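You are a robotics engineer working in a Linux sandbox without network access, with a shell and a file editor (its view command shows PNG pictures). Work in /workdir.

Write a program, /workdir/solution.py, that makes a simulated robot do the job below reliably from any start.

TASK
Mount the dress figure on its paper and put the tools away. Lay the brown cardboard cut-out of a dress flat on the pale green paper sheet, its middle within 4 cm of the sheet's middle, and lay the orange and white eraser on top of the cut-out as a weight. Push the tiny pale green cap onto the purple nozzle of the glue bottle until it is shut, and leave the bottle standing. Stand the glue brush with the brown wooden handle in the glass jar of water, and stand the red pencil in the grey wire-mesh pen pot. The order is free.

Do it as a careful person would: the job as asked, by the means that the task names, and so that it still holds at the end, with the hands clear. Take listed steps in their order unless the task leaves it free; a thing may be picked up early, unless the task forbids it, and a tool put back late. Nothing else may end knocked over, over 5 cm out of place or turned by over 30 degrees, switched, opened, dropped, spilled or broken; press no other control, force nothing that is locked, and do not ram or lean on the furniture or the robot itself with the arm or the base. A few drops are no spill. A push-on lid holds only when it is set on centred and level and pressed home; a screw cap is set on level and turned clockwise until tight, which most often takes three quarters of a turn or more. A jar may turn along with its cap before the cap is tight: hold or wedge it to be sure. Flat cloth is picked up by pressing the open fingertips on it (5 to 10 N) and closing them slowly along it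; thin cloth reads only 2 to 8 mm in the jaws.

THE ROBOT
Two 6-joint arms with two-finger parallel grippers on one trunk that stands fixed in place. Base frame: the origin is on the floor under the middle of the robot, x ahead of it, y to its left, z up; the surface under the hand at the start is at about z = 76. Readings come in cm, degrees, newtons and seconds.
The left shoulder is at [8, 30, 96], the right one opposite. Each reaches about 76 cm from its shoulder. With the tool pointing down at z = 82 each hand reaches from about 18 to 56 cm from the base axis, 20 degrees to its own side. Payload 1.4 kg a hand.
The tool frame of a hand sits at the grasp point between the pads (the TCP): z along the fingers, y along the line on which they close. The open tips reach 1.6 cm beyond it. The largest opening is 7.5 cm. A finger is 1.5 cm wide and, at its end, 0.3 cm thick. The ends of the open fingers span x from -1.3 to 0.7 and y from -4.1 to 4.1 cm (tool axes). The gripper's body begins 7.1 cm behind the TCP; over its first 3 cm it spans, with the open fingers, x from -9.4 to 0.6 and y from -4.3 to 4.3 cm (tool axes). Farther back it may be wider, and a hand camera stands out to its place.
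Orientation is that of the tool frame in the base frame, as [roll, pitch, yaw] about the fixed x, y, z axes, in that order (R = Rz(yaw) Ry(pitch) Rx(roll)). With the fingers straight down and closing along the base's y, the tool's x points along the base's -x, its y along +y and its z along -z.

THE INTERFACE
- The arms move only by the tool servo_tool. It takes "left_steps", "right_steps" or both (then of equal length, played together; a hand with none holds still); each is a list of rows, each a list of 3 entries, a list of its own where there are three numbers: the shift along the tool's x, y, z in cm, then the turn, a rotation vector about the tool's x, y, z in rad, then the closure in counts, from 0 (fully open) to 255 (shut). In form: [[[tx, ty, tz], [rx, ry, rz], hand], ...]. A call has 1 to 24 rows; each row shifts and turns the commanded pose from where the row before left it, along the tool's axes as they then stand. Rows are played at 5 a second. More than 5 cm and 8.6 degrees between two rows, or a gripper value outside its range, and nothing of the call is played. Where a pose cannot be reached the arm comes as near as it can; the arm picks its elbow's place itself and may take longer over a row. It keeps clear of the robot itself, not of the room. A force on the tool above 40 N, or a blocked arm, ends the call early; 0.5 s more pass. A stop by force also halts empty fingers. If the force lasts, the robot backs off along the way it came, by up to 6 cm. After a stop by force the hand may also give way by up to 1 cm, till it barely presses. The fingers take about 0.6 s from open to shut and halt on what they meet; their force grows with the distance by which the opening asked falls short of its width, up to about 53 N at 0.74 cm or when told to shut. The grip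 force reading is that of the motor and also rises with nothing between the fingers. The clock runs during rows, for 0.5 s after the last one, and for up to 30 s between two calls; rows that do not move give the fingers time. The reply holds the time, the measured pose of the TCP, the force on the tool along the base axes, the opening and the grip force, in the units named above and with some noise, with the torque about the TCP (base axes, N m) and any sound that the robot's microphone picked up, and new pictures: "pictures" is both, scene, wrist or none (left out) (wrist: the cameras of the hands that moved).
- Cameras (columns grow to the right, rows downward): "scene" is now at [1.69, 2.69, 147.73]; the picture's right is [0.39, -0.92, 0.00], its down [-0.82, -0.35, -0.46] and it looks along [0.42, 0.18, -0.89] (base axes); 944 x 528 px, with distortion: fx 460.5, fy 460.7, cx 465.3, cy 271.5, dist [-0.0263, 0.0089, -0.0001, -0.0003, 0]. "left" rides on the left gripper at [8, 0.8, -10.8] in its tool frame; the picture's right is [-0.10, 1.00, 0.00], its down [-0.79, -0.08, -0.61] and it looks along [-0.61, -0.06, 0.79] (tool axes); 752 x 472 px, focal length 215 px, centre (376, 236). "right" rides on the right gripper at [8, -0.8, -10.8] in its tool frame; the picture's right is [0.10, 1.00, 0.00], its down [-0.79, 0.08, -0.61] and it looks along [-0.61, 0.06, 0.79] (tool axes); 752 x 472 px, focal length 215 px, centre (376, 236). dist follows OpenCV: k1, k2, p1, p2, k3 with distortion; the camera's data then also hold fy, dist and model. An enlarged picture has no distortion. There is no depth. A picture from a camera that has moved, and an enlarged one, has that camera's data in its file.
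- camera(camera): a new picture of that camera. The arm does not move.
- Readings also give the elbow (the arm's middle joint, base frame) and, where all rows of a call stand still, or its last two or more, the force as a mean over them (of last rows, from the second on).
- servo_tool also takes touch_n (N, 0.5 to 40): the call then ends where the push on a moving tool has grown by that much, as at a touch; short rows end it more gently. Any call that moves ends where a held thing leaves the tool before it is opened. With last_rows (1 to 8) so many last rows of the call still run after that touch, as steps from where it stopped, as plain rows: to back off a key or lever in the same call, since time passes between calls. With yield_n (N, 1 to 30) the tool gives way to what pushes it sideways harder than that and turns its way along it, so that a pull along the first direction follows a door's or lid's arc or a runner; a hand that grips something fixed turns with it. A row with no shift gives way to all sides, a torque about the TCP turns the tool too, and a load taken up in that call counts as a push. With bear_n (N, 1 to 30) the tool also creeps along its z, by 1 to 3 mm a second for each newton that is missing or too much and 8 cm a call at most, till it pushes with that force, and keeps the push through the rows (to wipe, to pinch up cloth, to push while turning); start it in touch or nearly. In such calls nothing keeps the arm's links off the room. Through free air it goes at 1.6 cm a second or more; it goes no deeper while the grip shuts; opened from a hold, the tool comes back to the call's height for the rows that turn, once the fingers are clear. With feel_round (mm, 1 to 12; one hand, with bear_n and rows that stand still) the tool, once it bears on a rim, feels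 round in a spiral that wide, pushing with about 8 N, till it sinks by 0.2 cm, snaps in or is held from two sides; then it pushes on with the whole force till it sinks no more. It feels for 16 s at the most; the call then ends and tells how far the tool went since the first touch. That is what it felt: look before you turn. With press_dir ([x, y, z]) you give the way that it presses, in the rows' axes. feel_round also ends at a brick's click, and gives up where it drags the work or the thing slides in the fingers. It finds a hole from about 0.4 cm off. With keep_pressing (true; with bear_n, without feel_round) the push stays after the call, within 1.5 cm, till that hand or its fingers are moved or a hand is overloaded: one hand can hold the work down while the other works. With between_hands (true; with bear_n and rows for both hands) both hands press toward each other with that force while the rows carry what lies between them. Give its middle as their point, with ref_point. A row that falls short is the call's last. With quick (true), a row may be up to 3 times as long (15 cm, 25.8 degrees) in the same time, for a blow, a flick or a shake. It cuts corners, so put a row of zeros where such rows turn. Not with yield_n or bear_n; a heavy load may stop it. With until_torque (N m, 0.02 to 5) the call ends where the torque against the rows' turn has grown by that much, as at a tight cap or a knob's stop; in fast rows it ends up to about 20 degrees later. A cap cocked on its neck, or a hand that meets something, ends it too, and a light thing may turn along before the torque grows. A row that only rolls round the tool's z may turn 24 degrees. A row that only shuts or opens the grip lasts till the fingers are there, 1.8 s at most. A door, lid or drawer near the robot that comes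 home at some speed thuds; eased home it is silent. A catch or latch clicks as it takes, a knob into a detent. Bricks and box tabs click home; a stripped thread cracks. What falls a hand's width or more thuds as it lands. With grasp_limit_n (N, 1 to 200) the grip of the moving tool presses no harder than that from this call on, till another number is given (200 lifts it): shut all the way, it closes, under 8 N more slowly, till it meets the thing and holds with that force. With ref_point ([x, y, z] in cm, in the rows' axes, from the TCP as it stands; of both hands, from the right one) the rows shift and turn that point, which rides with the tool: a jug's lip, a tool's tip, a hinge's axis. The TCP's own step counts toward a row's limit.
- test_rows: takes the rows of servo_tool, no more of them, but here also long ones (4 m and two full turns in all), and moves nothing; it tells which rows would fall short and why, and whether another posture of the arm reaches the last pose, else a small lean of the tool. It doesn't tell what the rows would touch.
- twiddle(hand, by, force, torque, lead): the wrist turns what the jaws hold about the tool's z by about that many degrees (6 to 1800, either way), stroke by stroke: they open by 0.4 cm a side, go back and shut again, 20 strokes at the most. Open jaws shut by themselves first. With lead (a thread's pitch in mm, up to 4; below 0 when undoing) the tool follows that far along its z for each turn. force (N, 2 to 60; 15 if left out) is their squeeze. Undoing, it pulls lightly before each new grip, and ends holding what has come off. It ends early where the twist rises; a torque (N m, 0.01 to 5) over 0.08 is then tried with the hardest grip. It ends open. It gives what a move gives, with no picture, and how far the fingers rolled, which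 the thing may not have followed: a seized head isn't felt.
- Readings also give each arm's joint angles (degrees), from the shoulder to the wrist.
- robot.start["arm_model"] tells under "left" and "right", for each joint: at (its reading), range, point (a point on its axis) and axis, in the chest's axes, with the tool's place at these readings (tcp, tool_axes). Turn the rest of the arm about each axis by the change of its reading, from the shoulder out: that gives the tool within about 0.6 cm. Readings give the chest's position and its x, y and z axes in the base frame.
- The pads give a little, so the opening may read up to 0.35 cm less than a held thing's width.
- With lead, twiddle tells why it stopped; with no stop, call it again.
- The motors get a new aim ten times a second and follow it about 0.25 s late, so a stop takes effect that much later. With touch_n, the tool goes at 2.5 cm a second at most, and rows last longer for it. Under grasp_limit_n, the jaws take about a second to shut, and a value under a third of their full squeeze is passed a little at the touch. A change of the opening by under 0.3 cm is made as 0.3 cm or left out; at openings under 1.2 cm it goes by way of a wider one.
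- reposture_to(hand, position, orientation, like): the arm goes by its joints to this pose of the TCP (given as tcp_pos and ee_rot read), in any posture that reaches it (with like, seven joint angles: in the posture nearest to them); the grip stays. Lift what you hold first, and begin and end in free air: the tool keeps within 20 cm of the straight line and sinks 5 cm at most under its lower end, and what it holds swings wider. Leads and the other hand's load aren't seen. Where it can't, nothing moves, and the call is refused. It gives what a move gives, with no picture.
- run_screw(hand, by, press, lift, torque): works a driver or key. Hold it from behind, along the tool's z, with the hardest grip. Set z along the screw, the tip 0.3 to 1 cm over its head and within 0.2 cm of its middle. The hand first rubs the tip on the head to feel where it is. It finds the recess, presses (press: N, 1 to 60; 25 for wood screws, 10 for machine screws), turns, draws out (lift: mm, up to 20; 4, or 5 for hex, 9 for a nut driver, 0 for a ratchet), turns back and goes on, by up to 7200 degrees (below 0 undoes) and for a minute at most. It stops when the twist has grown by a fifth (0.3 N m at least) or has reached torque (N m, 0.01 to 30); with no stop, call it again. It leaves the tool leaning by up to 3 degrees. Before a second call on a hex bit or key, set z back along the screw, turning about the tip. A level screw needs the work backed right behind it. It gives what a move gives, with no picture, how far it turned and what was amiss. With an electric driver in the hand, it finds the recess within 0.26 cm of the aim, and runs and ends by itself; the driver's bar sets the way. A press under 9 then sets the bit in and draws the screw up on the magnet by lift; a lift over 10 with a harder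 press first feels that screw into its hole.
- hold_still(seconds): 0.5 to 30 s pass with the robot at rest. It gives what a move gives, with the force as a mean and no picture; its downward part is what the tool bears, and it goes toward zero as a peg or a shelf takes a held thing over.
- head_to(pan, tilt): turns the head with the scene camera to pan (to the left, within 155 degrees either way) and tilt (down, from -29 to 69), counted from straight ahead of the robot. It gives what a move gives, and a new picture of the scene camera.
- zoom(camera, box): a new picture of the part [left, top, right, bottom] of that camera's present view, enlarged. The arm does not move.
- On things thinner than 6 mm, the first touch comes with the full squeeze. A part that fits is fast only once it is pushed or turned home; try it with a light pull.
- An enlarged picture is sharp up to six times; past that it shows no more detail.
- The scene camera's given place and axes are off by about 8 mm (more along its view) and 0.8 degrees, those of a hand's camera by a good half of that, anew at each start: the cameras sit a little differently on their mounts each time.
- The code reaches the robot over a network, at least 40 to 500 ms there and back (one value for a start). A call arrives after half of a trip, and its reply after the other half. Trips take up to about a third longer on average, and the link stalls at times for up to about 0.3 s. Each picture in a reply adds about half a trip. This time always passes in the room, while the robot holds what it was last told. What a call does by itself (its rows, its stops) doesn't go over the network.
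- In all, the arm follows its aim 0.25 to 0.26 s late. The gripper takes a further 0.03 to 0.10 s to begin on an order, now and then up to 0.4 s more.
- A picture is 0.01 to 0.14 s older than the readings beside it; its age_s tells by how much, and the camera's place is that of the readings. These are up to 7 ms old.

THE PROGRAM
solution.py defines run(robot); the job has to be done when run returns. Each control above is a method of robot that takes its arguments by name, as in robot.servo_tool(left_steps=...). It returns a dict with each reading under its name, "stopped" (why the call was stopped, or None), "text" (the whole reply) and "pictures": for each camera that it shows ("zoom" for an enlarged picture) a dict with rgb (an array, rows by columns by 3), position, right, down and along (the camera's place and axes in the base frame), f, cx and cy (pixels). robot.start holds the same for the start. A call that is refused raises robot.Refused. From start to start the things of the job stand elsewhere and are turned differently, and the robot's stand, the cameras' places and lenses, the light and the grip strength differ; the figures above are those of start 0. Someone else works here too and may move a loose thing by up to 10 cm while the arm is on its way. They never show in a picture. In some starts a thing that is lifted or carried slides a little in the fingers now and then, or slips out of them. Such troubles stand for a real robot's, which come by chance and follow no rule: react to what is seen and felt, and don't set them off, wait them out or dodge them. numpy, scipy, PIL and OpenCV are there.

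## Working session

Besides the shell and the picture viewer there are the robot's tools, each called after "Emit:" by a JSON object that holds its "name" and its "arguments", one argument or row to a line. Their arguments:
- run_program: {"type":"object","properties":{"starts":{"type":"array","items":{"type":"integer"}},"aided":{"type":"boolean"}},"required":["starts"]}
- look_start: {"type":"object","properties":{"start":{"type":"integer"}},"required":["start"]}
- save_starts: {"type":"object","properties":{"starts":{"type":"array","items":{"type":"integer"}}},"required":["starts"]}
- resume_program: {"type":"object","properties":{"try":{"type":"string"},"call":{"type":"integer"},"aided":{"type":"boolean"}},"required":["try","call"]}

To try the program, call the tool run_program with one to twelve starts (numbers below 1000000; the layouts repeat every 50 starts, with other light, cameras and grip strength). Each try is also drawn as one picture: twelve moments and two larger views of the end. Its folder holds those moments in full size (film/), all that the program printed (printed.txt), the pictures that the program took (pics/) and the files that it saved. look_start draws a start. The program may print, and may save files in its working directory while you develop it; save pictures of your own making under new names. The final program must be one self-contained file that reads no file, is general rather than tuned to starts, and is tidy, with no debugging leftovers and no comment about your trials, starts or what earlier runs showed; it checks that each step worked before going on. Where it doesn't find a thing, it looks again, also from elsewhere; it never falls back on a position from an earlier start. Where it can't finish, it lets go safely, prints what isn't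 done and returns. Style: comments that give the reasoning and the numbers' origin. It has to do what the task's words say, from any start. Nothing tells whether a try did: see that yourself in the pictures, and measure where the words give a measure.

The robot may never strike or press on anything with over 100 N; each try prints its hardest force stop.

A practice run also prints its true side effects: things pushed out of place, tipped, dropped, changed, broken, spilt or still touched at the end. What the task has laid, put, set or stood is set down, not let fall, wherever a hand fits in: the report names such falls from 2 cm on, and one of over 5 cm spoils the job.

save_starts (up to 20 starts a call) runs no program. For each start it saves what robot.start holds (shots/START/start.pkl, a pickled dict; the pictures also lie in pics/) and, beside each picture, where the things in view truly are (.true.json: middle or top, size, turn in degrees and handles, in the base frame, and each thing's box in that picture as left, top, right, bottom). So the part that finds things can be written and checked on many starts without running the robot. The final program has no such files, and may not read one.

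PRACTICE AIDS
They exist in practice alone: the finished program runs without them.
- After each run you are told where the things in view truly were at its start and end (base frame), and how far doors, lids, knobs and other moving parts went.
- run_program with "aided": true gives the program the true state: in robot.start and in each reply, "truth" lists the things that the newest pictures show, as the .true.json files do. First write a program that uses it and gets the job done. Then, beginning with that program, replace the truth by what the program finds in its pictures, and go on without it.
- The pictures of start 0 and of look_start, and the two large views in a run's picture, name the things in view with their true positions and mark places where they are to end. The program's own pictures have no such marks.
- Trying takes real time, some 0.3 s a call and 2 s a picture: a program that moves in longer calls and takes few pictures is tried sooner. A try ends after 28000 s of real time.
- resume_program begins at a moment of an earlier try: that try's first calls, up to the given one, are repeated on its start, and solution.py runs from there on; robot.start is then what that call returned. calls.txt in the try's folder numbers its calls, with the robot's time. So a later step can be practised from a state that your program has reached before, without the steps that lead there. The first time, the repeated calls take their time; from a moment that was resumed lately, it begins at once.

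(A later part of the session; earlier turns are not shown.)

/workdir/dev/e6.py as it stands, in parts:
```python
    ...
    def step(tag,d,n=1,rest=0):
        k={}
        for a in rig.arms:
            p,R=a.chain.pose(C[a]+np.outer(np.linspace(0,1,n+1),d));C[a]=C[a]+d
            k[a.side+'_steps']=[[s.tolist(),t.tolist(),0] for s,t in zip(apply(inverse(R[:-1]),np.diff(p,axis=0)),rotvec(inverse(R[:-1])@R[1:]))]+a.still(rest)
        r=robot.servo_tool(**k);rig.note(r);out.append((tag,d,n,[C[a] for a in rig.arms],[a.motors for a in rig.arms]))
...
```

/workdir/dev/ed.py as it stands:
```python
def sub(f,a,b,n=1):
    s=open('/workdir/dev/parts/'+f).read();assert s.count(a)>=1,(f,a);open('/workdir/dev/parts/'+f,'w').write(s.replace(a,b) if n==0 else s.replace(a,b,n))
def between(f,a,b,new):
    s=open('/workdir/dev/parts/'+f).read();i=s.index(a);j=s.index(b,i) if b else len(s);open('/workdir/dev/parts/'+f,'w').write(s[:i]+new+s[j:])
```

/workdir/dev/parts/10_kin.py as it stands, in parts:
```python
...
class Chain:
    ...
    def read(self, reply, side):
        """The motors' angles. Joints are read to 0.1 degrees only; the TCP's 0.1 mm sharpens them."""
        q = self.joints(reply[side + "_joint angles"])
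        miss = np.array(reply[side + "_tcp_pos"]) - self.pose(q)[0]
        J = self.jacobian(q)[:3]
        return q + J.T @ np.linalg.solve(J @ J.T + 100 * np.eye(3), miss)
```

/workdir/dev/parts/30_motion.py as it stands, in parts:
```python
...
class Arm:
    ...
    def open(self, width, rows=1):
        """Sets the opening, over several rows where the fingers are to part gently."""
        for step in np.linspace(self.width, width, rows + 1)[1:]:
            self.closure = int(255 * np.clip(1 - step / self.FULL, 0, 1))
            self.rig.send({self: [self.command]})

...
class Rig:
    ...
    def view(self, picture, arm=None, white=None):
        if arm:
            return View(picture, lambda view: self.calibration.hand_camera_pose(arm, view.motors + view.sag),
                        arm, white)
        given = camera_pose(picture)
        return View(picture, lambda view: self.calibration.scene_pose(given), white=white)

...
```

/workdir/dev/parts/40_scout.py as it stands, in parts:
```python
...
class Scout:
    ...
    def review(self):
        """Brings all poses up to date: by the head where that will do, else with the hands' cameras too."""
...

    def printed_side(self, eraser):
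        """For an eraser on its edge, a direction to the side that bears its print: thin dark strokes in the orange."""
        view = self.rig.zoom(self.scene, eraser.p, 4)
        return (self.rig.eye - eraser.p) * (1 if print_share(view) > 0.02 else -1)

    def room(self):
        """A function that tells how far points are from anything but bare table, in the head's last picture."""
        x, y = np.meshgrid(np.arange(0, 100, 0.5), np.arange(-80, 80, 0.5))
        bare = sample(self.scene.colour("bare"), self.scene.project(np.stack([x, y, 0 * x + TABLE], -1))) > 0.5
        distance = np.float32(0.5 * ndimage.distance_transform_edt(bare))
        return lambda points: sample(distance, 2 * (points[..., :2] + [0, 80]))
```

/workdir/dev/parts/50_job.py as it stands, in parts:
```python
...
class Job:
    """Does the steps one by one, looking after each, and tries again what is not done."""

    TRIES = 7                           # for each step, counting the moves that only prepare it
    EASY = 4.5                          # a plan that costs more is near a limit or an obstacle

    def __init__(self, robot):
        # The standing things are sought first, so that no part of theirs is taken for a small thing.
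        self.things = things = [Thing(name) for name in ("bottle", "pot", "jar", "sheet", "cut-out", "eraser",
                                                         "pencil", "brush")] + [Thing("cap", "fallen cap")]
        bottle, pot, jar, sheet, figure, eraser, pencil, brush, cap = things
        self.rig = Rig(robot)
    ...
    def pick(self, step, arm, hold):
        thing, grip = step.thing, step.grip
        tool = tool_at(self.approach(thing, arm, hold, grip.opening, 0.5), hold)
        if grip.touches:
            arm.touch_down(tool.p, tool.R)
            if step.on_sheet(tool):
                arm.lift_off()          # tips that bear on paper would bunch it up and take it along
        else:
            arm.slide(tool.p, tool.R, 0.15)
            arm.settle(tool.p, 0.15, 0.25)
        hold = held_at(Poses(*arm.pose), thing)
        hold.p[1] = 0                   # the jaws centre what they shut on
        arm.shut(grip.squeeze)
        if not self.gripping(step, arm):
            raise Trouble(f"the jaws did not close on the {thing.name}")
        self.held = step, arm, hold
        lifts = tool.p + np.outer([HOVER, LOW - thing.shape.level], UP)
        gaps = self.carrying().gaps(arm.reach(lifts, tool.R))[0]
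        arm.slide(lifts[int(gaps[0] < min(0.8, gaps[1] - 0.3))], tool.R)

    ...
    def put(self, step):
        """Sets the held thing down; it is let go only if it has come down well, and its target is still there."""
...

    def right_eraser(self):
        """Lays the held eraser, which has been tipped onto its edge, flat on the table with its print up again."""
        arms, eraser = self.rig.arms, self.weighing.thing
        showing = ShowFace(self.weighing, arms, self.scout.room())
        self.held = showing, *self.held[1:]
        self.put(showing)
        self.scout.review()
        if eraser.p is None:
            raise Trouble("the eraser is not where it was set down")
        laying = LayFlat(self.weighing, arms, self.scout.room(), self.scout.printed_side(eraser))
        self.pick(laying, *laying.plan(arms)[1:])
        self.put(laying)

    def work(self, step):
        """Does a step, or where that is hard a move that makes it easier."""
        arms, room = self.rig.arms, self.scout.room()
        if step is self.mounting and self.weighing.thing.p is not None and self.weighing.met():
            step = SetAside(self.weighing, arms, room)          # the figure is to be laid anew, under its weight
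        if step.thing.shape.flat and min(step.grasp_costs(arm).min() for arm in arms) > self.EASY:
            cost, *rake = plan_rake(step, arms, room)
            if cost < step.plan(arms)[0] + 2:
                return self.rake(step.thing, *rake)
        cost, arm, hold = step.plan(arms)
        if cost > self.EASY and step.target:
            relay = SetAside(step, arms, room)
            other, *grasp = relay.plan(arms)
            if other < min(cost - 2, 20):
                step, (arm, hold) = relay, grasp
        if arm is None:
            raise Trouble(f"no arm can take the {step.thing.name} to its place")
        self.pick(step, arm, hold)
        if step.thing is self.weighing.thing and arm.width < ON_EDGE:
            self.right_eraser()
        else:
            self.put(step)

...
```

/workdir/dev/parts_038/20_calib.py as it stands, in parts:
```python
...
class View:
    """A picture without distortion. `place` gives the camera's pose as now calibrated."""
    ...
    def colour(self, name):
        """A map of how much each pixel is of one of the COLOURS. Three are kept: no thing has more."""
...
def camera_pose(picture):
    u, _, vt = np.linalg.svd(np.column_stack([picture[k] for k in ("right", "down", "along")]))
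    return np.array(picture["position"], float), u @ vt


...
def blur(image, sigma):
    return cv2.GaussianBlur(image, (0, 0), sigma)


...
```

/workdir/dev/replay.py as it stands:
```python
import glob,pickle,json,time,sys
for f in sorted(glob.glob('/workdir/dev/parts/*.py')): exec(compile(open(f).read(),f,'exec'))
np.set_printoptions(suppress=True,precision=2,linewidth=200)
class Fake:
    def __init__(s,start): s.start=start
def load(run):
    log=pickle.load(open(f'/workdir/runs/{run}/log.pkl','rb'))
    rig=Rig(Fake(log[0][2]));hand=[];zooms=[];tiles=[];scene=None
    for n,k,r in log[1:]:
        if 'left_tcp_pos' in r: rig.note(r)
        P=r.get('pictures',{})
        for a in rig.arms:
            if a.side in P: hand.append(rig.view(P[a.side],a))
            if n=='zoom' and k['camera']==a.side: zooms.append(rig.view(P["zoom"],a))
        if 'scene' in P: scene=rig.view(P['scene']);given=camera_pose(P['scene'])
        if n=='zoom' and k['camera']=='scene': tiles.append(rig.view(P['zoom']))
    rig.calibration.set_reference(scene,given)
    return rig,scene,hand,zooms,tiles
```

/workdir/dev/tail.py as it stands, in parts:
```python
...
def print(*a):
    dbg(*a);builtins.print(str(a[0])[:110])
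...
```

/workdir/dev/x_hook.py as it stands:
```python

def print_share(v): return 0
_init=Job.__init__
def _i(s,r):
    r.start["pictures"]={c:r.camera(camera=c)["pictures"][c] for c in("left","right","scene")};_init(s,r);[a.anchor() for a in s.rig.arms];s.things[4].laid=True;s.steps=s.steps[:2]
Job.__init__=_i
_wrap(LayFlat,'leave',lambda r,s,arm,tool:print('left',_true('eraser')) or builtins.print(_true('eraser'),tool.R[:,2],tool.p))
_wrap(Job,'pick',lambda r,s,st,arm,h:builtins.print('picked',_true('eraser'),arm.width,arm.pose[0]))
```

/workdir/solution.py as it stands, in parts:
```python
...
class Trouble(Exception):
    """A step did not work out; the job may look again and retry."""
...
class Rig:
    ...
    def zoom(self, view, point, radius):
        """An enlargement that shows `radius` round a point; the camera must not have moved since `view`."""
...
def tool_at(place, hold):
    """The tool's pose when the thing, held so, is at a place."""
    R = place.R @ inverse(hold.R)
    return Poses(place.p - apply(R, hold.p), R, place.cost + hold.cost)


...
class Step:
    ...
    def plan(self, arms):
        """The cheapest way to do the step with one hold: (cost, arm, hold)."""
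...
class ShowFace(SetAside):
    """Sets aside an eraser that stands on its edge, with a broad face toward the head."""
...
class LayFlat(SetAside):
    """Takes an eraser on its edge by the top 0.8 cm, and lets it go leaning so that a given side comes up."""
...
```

View /workdir/dev/m500.png

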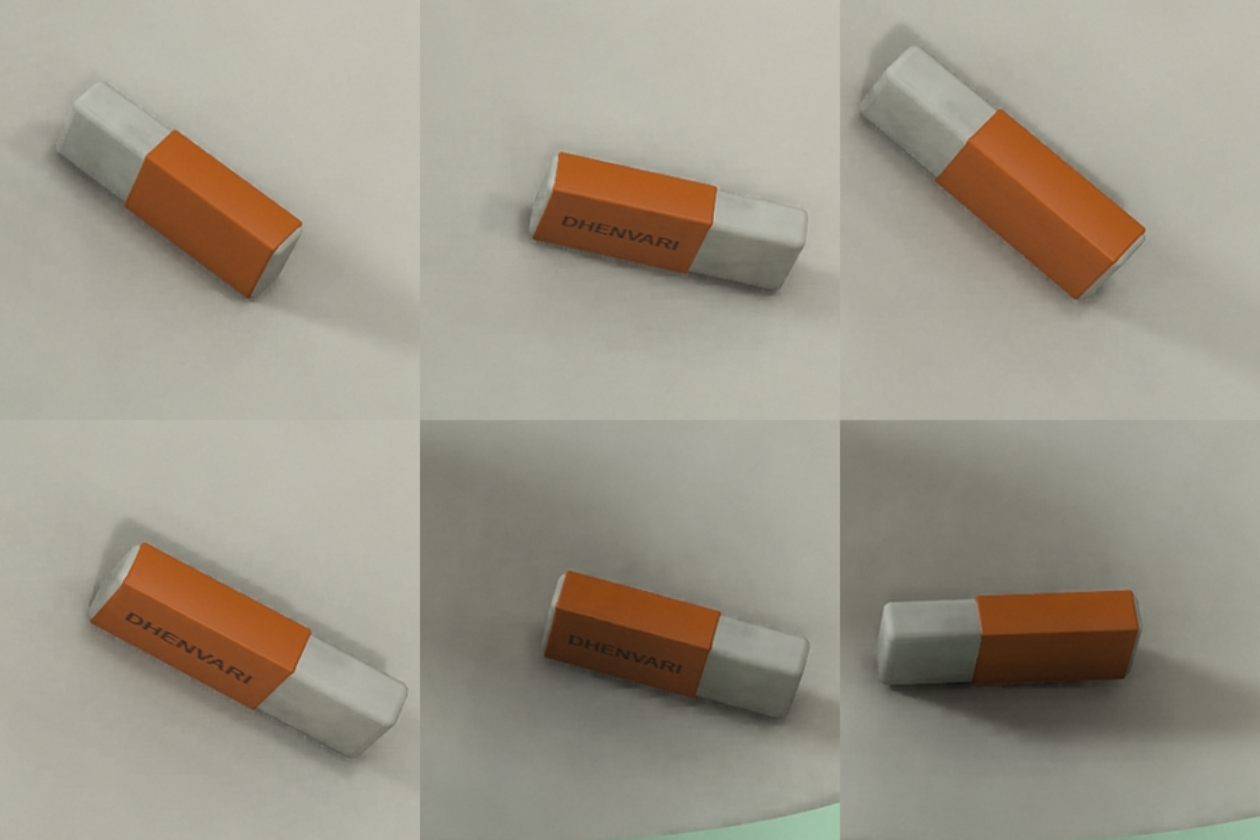

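```bash
cd /workdir && cat > dev/t_print.py <<'E'
exec(open('/workdir/dev/replay.py').read())
log=pickle.load(open('runs/046_start500/log.pkl','rb'))
P=[r['pictures']['zoom'] for n,k,r in log if n=='zoom' and k['camera']=='scene']
def share(view,t):
    sleeve=ndimage.binary_erosion(ndimage.binary_closing(view.colour("orange")>0.5,iterations=6),iterations=8)
    warm=blur(view.levels[...,2],1.0)
    return np.mean((ndimage.grey_closing(warm,13)-warm)[sleeve]>t)
rng=np.random.default_rng(0)
for gain,sig,noise in[(1,0,0),(.6,0,0),(1.5,0,0),(1,1.5,0),(.6,1.5,3),(.6,0,5),(1,2.5,3)]:
  for t in(.15,.25):
    o=[]
    for p in P:
        im=np.float32(p['rgb'])*gain
        if sig: im=blur(im,sig)
        q=dict(p,rgb=np.uint8(np.clip(im+rng.normal(0,noise,im.shape),0,255)))
        o.append(share(View(q,lambda v:camera_pose(p)),t))
    print(gain,sig,noise,t,np.round(100*np.array(o),1))
E
python3 dev/t_print.py
```

```text
1 0 0 0.15 [ 3.   8.7 10.2 13.4  8.2  0. ]
1 0 0 0.25 [0.  2.3 0.  2.1 1.6 0. ]
0.6 0 0 0.15 [ 1.7  8.3  7.6 10.2  7.4  0. ]
0.6 0 0 0.25 [0.  1.9 0.  1.7 1.1 0. ]
1.5 0 0 0.15 [ 5.8 11.1 13.4 17.1  8.7  0.3]
1.5 0 0 0.25 [1.  2.6 4.5 3.5 2.3 0. ]
1 1.5 0 0.15 [0.2 7.5 4.6 6.3 6.5 0. ]
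1 1.5 0 0.25 [0.  0.2 0.  0.3 0.1 0. ]
0.6 1.5 3 0.15 [0.2 7.4 3.5 8.4 7.9 0.7]
0.6 1.5 3 0.25 [0.  1.3 0.  0.7 1.1 0. ]
0.6 0 5 0.15 [ 4.7 13.2  9.4 14.9 16.1 15.9]
0.6 0 5 0.25 [0.3 4.3 0.4 2.8 4.4 0.5]
1 2.5 3 0.15 [0.  5.1 0.8 3.1 4.4 0. ]
1 2.5 3 0.25 [0. 0. 0. 0. 0. 0.]
```

```bash
cd /workdir && python3 - <<'E'
s=open('dev/t_print.py').read()
s=s.replace("warm=blur(view.levels[...,2],1.0)","warm=np.log(blur(np.float32(view.rgb[...,0]),1.2)+8)").replace("(.15,.25)","(.08,.12)")
open('dev/t_print.py','w').write(s)
E
python3 dev/t_print.py
```

```text
1 0 0 0.08 [ 0.  11.5  0.   9.2 10.6  0. ]
1 0 0 0.12 [0.  9.2 0.  7.3 8.2 0. ]
0.6 0 0 0.08 [ 0.  11.2  0.   9.1 10.4  0. ]
0.6 0 0 0.12 [0.  8.7 0.  7.  7.9 0. ]
1.5 0 0 0.08 [ 0.  11.7  0.   9.3 10.7  0. ]
1.5 0 0 0.12 [0.  9.4 0.  7.4 8.4 0. ]
1 1.5 0 0.08 [ 0.  11.5  0.   9.1  9.8  0. ]
1 1.5 0 0.12 [0.  8.3 0.  6.4 6.5 0. ]
0.6 1.5 3 0.08 [ 0.  11.8  0.   9.5 10.2  0. ]
0.6 1.5 3 0.12 [0.  8.6 0.  6.8 7.2 0. ]
0.6 0 5 0.08 [ 0.  12.4  0.   9.6 11.8  1. ]
0.6 0 5 0.12 [0.  9.5 0.  7.4 9.3 0.1]
1 2.5 3 0.08 [ 0.  10.4  0.   8.3  8.2  0. ]
1 2.5 3 0.12 [0.  5.7 0.  4.3 2.  0. ]
```

```bash
cd /workdir && python3 - <<'E'
exec(open('dev/ed.py').read())
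between('40_scout.py','    def printed_side','    def room(self)','''    def printed_side(self, eraser):
        """For an eraser on its edge, a direction to the side of its print, whose strokes darken a tenth of the sleeve.

        In the enlargement a stroke is some 3 pixels wide, and at least 8 % less red than the orange round it.
        """
        view = self.rig.zoom(self.scene, eraser.p, 4)
        sleeve = ndimage.binary_erosion(ndimage.binary_closing(view.colour("orange") > 0.5, iterations=6), iterations=8)
        red = np.log(blur(np.float32(view.rgb[..., 0]), 1.2) + 8)
        strokes = sleeve & (ndimage.grey_closing(red, 13) - red > 0.08)
        return (view.p - eraser.p) * (1 if strokes.sum() > 0.03 * sleeve.sum() else -1)

''')
between('50_job.py','    def right_eraser','    def work(self','''    def right_eraser(self):
        """Lays the held eraser, which has been tipped onto its edge, flat on the table with its print up again."""
        arms, eraser = self.rig.arms, self.weighing.thing
        self.put(ShowFace(self.weighing, arms, self.scout.room()))
        self.scout.review()
        if eraser.p is None:
            raise Trouble("the eraser is not where it was set down")
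        laying = LayFlat(self.weighing, arms, self.scout.room(), self.scout.printed_side(eraser))
        self.pick(laying, *laying.plan(arms)[1:])
        self.put(laying)

''')
sub('50_job.py','''        if arm is None:
            raise Trouble(f"no arm can take the {step.thing.name} to its place")
        self.pick(step''','''        self.pick(step''')
sub('50_job.py','''        thing, grip = step.thing, step.grip
        tool = tool_at(self.approach''','''        thing, grip = step.thing, step.grip
        if arm is None:
            raise Trouble(f"no arm can take the {thing.name} to its place")
        tool = tool_at(self.approach''')
sub('50_job.py','TRIES = 7 ','TRIES = 9 ')
E
sed -i '/^def print_share/d' dev/x_hook.py; cat dev/parts/*.py dev/rec.py dev/tail.py dev/x_hook.py > solution.py; grep -n zoom runs/046_start500/calls.txt | tr '\n' ' '
```

```text
45:45 110.7 s zoom 61:61 155.4 s zoom 78:78 199.2 s zoom 93:93 237.6 s zoom 125:125 306.2 s zoom 148:148 358.1 s zoom 153:153 373.6 s zoom 173:173 418.3 s zoom 177:177 430.7 s zoom 196:196 472.0 s zoom 200:200 484.9 s zoom 222:222 532.5 s zoom 227:227 547.7 s zoom 248:248 589.5 s zoom 253:253 605.3 s zoom 273:273 650.6 s zoom 
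```

Emit:
{"name": "resume_program", "arguments": {
  "try": "046_start500",
  "call": 172,
  "aided": true
}}

```text
start 500: the program ran to its end; ended at 673 s after 117 calls; force stops 0; side effects: none; picture: runs/047_start500/film.png
truly, at the start (base frame, cm): cardboard dress cut-out middle [57.0, -18.0, 76.2], turned -42.0 degrees; green paper sheet middle [34.0, -7.0, 76.2], its own corners [[23.1, 7.6, 76.1], [23.9, -22.0, 77.0], [44.9, -21.3, 77.4], [44.1, 8.1, 76.1]], 100% lying open; eraser middle [65.8, 2.2, 76.6], turned 81.0 degrees; glue bottle middle [48.0, 12.3, 82.4], turned 113.0 degrees; glue brush middle [31.8, 39.0, 76.6], turned -95.0 degrees; brush water jar middle [58.0, -1.2, 80.4], turned -158.0 degrees; pencil middle [46.6, 33.0, 76.4], turned 107.0 degrees; pen pot middle [68.1, 15.4, 80.9], turned 11.0 degrees; glue bottle cap middle [38.0, 15.0, 77.1], turned -90.0 degrees; rolled paper rose middle [57.0, -48.5, 76.6], turned -90.0 degrees; masking tape roll middle [65.0, 40.0, 76.9], turned -90.0 degrees; rolled paper rose middle [61.5, -52.5, 76.6], turned -90.0 degrees; cardboard base middle [34.9, 64.8, 76.5], turned 0.0 degrees; wooden star middle [71.0, -47.2, 76.2], turned -80.0 degrees; wooden star middle [69.6, -52.6, 76.2], turned -50.0 degrees; photo frame middle [77.6, 31.6, 76.5], turned -90.0 degrees
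truly, at the end (base frame, cm): cardboard dress cut-out middle [33.8, -7.2, 76.2], turned -70.0 degrees; green paper sheet middle [34.0, -7.0, 76.1], its own corners [[23.1, 7.6, 76.1], [23.9, -22.0, 77.0], [44.9, -21.3, 77.4], [44.1, 8.1, 76.1]], 100% lying open; eraser middle [32.2, -7.9, 76.9], turned -159.0 degrees; glue bottle middle [48.0, 12.3, 82.4], turned 113.0 degrees; glue brush middle [31.8, 39.0, 76.6], turned -95.0 degrees; brush water jar middle [58.0, -1.2, 80.4], turned -158.0 degrees; pencil middle [46.6, 33.0, 76.4], turned 107.0 degrees; pen pot middle [68.1, 15.4, 80.9], turned 11.0 degrees; cardboard base middle [34.9, 64.8, 76.5], turned 0.0 degrees
truly, parts that move: glue gun stand turns from 0 (shut) to 95 (open) degrees: 0.2 at the start, 0.2 to 0.2 on the way, 0.2 at the end
picked ([50.1, -29.1, 81.3], -88.0, 90) 1.1 [ 49.78 -27.12  81.9 ]
picked ([53.9, -41.8, 81.6], -117.0, 90) 1.13 [ 54.54 -40.39  83.08]
left
([52.5, -32.5, 76.6], 149.0, 0) [ 0.38  0.65 -0.66] [ 53.2  -33.52  78.38]
picked ([52.4, -32.3, 80.9], 150.0, 0) 2.16 [ 53.15 -32.82  82.02]
Done: all five steps are checked.
```

Emit:
{"name": "resume_program", "arguments": {
  "try": "046_start500",
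  "call": 221,
  "aided": true
}}

```text
start 500: the program ran to its end; ended at 784 s after 114 calls; force stops 0; side effects: none; picture: runs/048_start500/film.png
truly, at the start (base frame, cm): cardboard dress cut-out middle [57.0, -18.0, 76.2], turned -42.0 degrees; green paper sheet middle [34.0, -7.0, 76.2], its own corners [[23.1, 7.6, 76.1], [23.9, -22.0, 77.0], [44.9, -21.3, 77.4], [44.1, 8.1, 76.1]], 100% lying open; eraser middle [65.8, 2.2, 76.6], turned 81.0 degrees; glue bottle middle [48.0, 12.3, 82.4], turned 113.0 degrees; glue brush middle [31.8, 39.0, 76.6], turned -95.0 degrees; brush water jar middle [58.0, -1.2, 80.4], turned -158.0 degrees; pencil middle [46.6, 33.0, 76.4], turned 107.0 degrees; pen pot middle [68.1, 15.4, 80.9], turned 11.0 degrees; glue bottle cap middle [38.0, 15.0, 77.1], turned -90.0 degrees; rolled paper rose middle [57.0, -48.5, 76.6], turned -90.0 degrees; masking tape roll middle [65.0, 40.0, 76.9], turned -90.0 degrees; rolled paper rose middle [61.5, -52.5, 76.6], turned -90.0 degrees; cardboard base middle [34.9, 64.8, 76.5], turned 0.0 degrees; wooden star middle [71.0, -47.2, 76.2], turned -80.0 degrees; wooden star middle [69.6, -52.6, 76.2], turned -50.0 degrees; photo frame middle [77.6, 31.6, 76.5], turned -90.0 degrees
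truly, at the end (base frame, cm): cardboard dress cut-out middle [33.8, -7.2, 76.2], turned -70.0 degrees; green paper sheet middle [34.0, -7.0, 76.1], its own corners [[23.1, 7.6, 76.1], [23.9, -22.0, 77.0], [44.8, -21.3, 77.4], [44.1, 8.1, 76.1]], 100% lying open; eraser middle [31.7, -7.9, 77.0], turned -159.0 degrees; glue bottle middle [48.0, 12.3, 82.4], turned 113.0 degrees; glue brush middle [31.8, 39.0, 76.6], turned -95.0 degrees; brush water jar middle [58.0, -1.2, 80.4], turned -158.0 degrees; pencil middle [46.6, 33.0, 76.4], turned 107.0 degrees; pen pot middle [68.1, 15.4, 80.9], turned 11.0 degrees; cardboard base middle [34.9, 64.8, 76.5], turned 0.0 degrees
picked ([31.2, -35.1, 81.8], -123.0, 89) 1.13 [ 31.86 -33.86  82.28]
picked ([52.6, -40.9, 81.5], -117.0, 89) 1.1 [ 53.06 -39.77  83.06]
left
([52.7, -31.5, 76.6], 120.0, 0) [ 0.64  0.37 -0.67] [ 52.5  -32.83  78.39]
picked ([52.6, -31.2, 80.8], 121.0, 1) 2.14 [ 53.06 -32.05  82.33]
Done: all five steps are checked.
```

Emit:
{"name": "resume_program", "arguments": {
  "try": "046_start500",
  "call": 272,
  "aided": true
}}

```text
start 500: the program ran to its end; ended at 902 s after 120 calls; force stops 0; side effects: none; picture: runs/049_start500/film.png
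truly, at the start (base frame, cm): cardboard dress cut-out middle [57.0, -18.0, 76.2], turned -42.0 degrees; green paper sheet middle [34.0, -7.0, 76.2], its own corners [[23.1, 7.6, 76.1], [23.9, -22.0, 77.0], [44.9, -21.3, 77.4], [44.1, 8.1, 76.1]], 100% lying open; eraser middle [65.8, 2.2, 76.6], turned 81.0 degrees; glue bottle middle [48.0, 12.3, 82.4], turned 113.0 degrees; glue brush middle [31.8, 39.0, 76.6], turned -95.0 degrees; brush water jar middle [58.0, -1.2, 80.4], turned -158.0 degrees; pencil middle [46.6, 33.0, 76.4], turned 107.0 degrees; pen pot middle [68.1, 15.4, 80.9], turned 11.0 degrees; glue bottle cap middle [38.0, 15.0, 77.1], turned -90.0 degrees; rolled paper rose middle [57.0, -48.5, 76.6], turned -90.0 degrees; masking tape roll middle [65.0, 40.0, 76.9], turned -90.0 degrees; rolled paper rose middle [61.5, -52.5, 76.6], turned -90.0 degrees; cardboard base middle [34.9, 64.8, 76.5], turned 0.0 degrees; wooden star middle [71.0, -47.2, 76.2], turned -80.0 degrees; wooden star middle [69.6, -52.6, 76.2], turned -50.0 degrees; photo frame middle [77.6, 31.6, 76.5], turned -90.0 degrees
truly, at the end (base frame, cm): cardboard dress cut-out middle [33.9, -7.3, 76.2], turned -69.0 degrees; green paper sheet middle [34.0, -7.0, 76.1], its own corners [[23.1, 7.6, 76.1], [23.9, -22.0, 77.0], [44.9, -21.3, 77.4], [44.1, 8.1, 76.1]], 100% lying open; eraser middle [31.9, -8.0, 76.9], turned -150.0 degrees; glue bottle middle [48.0, 12.3, 82.4], turned 113.0 degrees; glue brush middle [31.8, 39.0, 76.6], turned -95.0 degrees; brush water jar middle [58.0, -1.2, 80.4], turned -158.0 degrees; pencil middle [46.6, 33.0, 76.4], turned 107.0 degrees; pen pot middle [68.1, 15.4, 80.9], turned 11.0 degrees; cardboard base middle [34.9, 64.8, 76.5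], turned 0.0 degrees
picked ([50.1, -14.3, 81.3], 92.0, 91) 1.13 [ 49.91 -15.72  82.04]
picked ([53.2, -41.0, 81.3], -121.0, 90) 1.1 [ 53.78 -40.    82.98]
left
([52.4, -31.3, 76.6], 150.0, 0) [ 0.36  0.65 -0.67] [ 53.27 -33.29  78.18]
picked ([52.4, -31.1, 80.9], 149.0, 1) 2.14 [ 53.12 -31.5   82.31]
Done: all five steps are checked.
```

Emit:
{"name": "resume_program", "arguments": {
  "try": "039_start500",
  "call": 56,
  "aided": true
}}

```text
start 500: the program ran to its end; ended at 557 s after 184 calls; force stops 0; side effects: none; picture: runs/050_start500/film.png
truly, at the start (base frame, cm): cardboard dress cut-out middle [57.0, -18.0, 76.2], turned -42.0 degrees; green paper sheet middle [34.0, -7.0, 76.2], its own corners [[23.1, 7.6, 76.1], [23.9, -22.0, 77.0], [44.9, -21.3, 77.4], [44.1, 8.1, 76.1]], 100% lying open; eraser middle [65.8, 2.2, 76.6], turned 81.0 degrees; glue bottle middle [48.0, 12.3, 82.4], turned 113.0 degrees; glue brush middle [31.8, 39.0, 76.6], turned -95.0 degrees; brush water jar middle [58.0, -1.2, 80.4], turned -158.0 degrees; pencil middle [46.6, 33.0, 76.4], turned 107.0 degrees; pen pot middle [68.1, 15.4, 80.9], turned 11.0 degrees; glue bottle cap middle [38.0, 15.0, 77.1], turned -90.0 degrees; rolled paper rose middle [57.0, -48.5, 76.6], turned -90.0 degrees; masking tape roll middle [65.0, 40.0, 76.9], turned -90.0 degrees; rolled paper rose middle [61.5, -52.5, 76.6], turned -90.0 degrees; cardboard base middle [34.9, 64.8, 76.5], turned 0.0 degrees; wooden star middle [71.0, -47.2, 76.2], turned -80.0 degrees; wooden star middle [69.6, -52.6, 76.2], turned -50.0 degrees; photo frame middle [77.6, 31.6, 76.5], turned -90.0 degrees
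truly, at the end (base frame, cm): cardboard dress cut-out middle [33.8, -7.2, 76.2], turned -70.0 degrees; green paper sheet middle [34.0, -7.0, 76.1], its own corners [[23.1, 7.6, 76.1], [23.9, -22.0, 77.0], [44.9, -21.3, 77.4], [44.1, 8.1, 76.1]], 100% lying open; eraser middle [34.2, -6.9, 76.9], turned 20.0 degrees; glue bottle middle [48.0, 12.3, 82.4], turned 113.0 degrees; glue brush middle [31.8, 39.0, 76.6], turned -95.0 degrees; brush water jar middle [57.9, -1.2, 80.4], turned -158.0 degrees; pencil middle [46.6, 33.0, 76.4], turned 107.0 degrees; pen pot middle [68.1, 15.4, 80.9], turned 11.0 degrees; cardboard base middle [34.9, 64.8, 76.5], turned 0.0 degrees
truly, parts that move: printer print key slides from 0 (shut) to 2 (open) mm: -0 at the start, -0 to -0 on the way, -0 at the end; glue gun stand turns from 0 (shut) to 95 (open) degrees: 0.2 at the start, 0.2 to 0.2 on the way, 0.2 at the end; printer power key slides from 0 (shut) to 2 (open) mm: -0 at the start, -0 to -0 on the way, -0 at the end; glue gun trigger slides from 0 (shut) to 11 (open) mm: -0 at the start, -0 to -0 on the way, -0 at the end
Looking again: the eraser lies otherwise than planned for
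Looking again: the eraser lies otherwise than planned for
picked ([63.4, -11.7, 80.5], 27.0, 90) 1.1 [ 63.09 -11.53  81.71]
picked ([53.6, -39.6, 81.7], 61.0, 90) 1.1 [ 52.96 -40.58  83.12]
left
([54.4, -26.7, 76.6], 30.0, 0) [ 0.37 -0.65 -0.67] [ 53.03 -26.5   78.45]
picked ([54.0, -26.8, 80.9], 30.0, 1) 2.16 [ 53.04 -27.41  81.98]
Done: all five steps are checked.
```

```bash
cd /workdir && cat dev/parts/*.py > solution.py && diff dev/final_038.py solution.py; python3 -m pyflakes solution.py 2>&1 | head; python3 -c "import ast;ast.parse(open('solution.py').read())"; awk 'length>120{print FILENAME": "FNR}' solution.py; grep -n 'LEANS\|print_share\|pickle\|truth' solution.py
```

```text
1074a1075
> ON_EDGE = 1.6                           # the eraser is 2.2 cm wide and 1.2 thick: jaws that read less have it on edge
1390a1392,1418
> class ShowFace(SetAside):
>     """Sets aside an eraser that stands on its edge, with a broad face toward the head."""
> 
>     def __init__(self, step, arms, room):
>         super().__init__(step, arms, room)
>         self.spots.cost += 8 * (1 - np.abs(np.sum(unit(arms[0].rig.eye - self.spots.p) * self.spots.R[..., 1], -1)))
> 
> 
> class LayFlat(SetAside):
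>     """Takes an eraser on its edge by the top 0.8 cm, and lets it go leaning so that a given side comes up."""
> 
>     grip = Grip(5.0, (0.7, ON_EDGE), 15, [(0, 0)], 1.7, 1.3, 14, tilts=(-10, 0, 10))
> 
>     def __init__(self, step, arms, room, side):
>         """The lean is well beyond the 29 degrees at which it would balance; its lower edge is on the table."""
>         super().__init__(step, arms, room)
>         lean = turn(0, rad(48) * np.sign(side @ step.thing.R[:, 1]))
>         self.spots = Poses(self.spots.p + 0.25 * UP, self.spots.R @ lean, self.spots.cost)
> 
>     def leave(self, arm, tool):
>         """Draws back along the fingers first, as rising would stand it up again."""
>         self.thing.p = None
>         arm.open(3.6, 3)
>         arm.slide(arm.pose[0] - 3 * tool.R[:, 2], tool.R, 0.2)
>         arm.slide(arm.pose[0] + 3 * UP, tool.R)
> 
> 
1678a1707,1717
>     def printed_side(self, eraser):
>         """For an eraser on its edge, a direction to the side of its print, whose strokes darken a tenth of the sleeve.
> 
>         In the enlargement a stroke is some 3 pixels wide, and at least 8 % less red than the orange round it.
>         """
>         view = self.rig.zoom(self.scene, eraser.p, 4)
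>         sleeve = ndimage.binary_erosion(ndimage.binary_closing(view.colour("orange") > 0.5, iterations=6), iterations=8)
>         red = np.log(blur(np.float32(view.rgb[..., 0]), 1.2) + 8)
>         strokes = sleeve & (ndimage.grey_closing(red, 13) - red > 0.08)
>         return (view.p - eraser.p) * (1 if strokes.sum() > 0.03 * sleeve.sum() else -1)
> 
1692c1731
<     TRIES = 7                           # for each step, counting the moves that only prepare it
---
>     TRIES = 9                           # for each step, counting the moves that only prepare it
1757a1797,1798
>         if arm is None:
>             raise Trouble(f"no arm can take the {thing.name} to its place")
1827a1869,1879
>     def right_eraser(self):
>         """Lays the held eraser, which has been tipped onto its edge, flat on the table with its print up again."""
>         arms, eraser = self.rig.arms, self.weighing.thing
>         self.put(ShowFace(self.weighing, arms, self.scout.room()))
>         self.scout.review()
>         if eraser.p is None:
>             raise Trouble("the eraser is not where it was set down")
>         laying = LayFlat(self.weighing, arms, self.scout.room(), self.scout.printed_side(eraser))
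>         self.pick(laying, *laying.plan(arms)[1:])
>         self.put(laying)
> 
1843,1844d1894
<         if arm is None:
<             raise Trouble(f"no arm can take the {step.thing.name} to its place")
1846c1896,1899
<         self.put(step)
---
>         if step.thing is self.weighing.thing and arm.width < ON_EDGE:
>             self.right_eraser()
>         else:
>             self.put(step)
python3.13: No module named pyflakes
```

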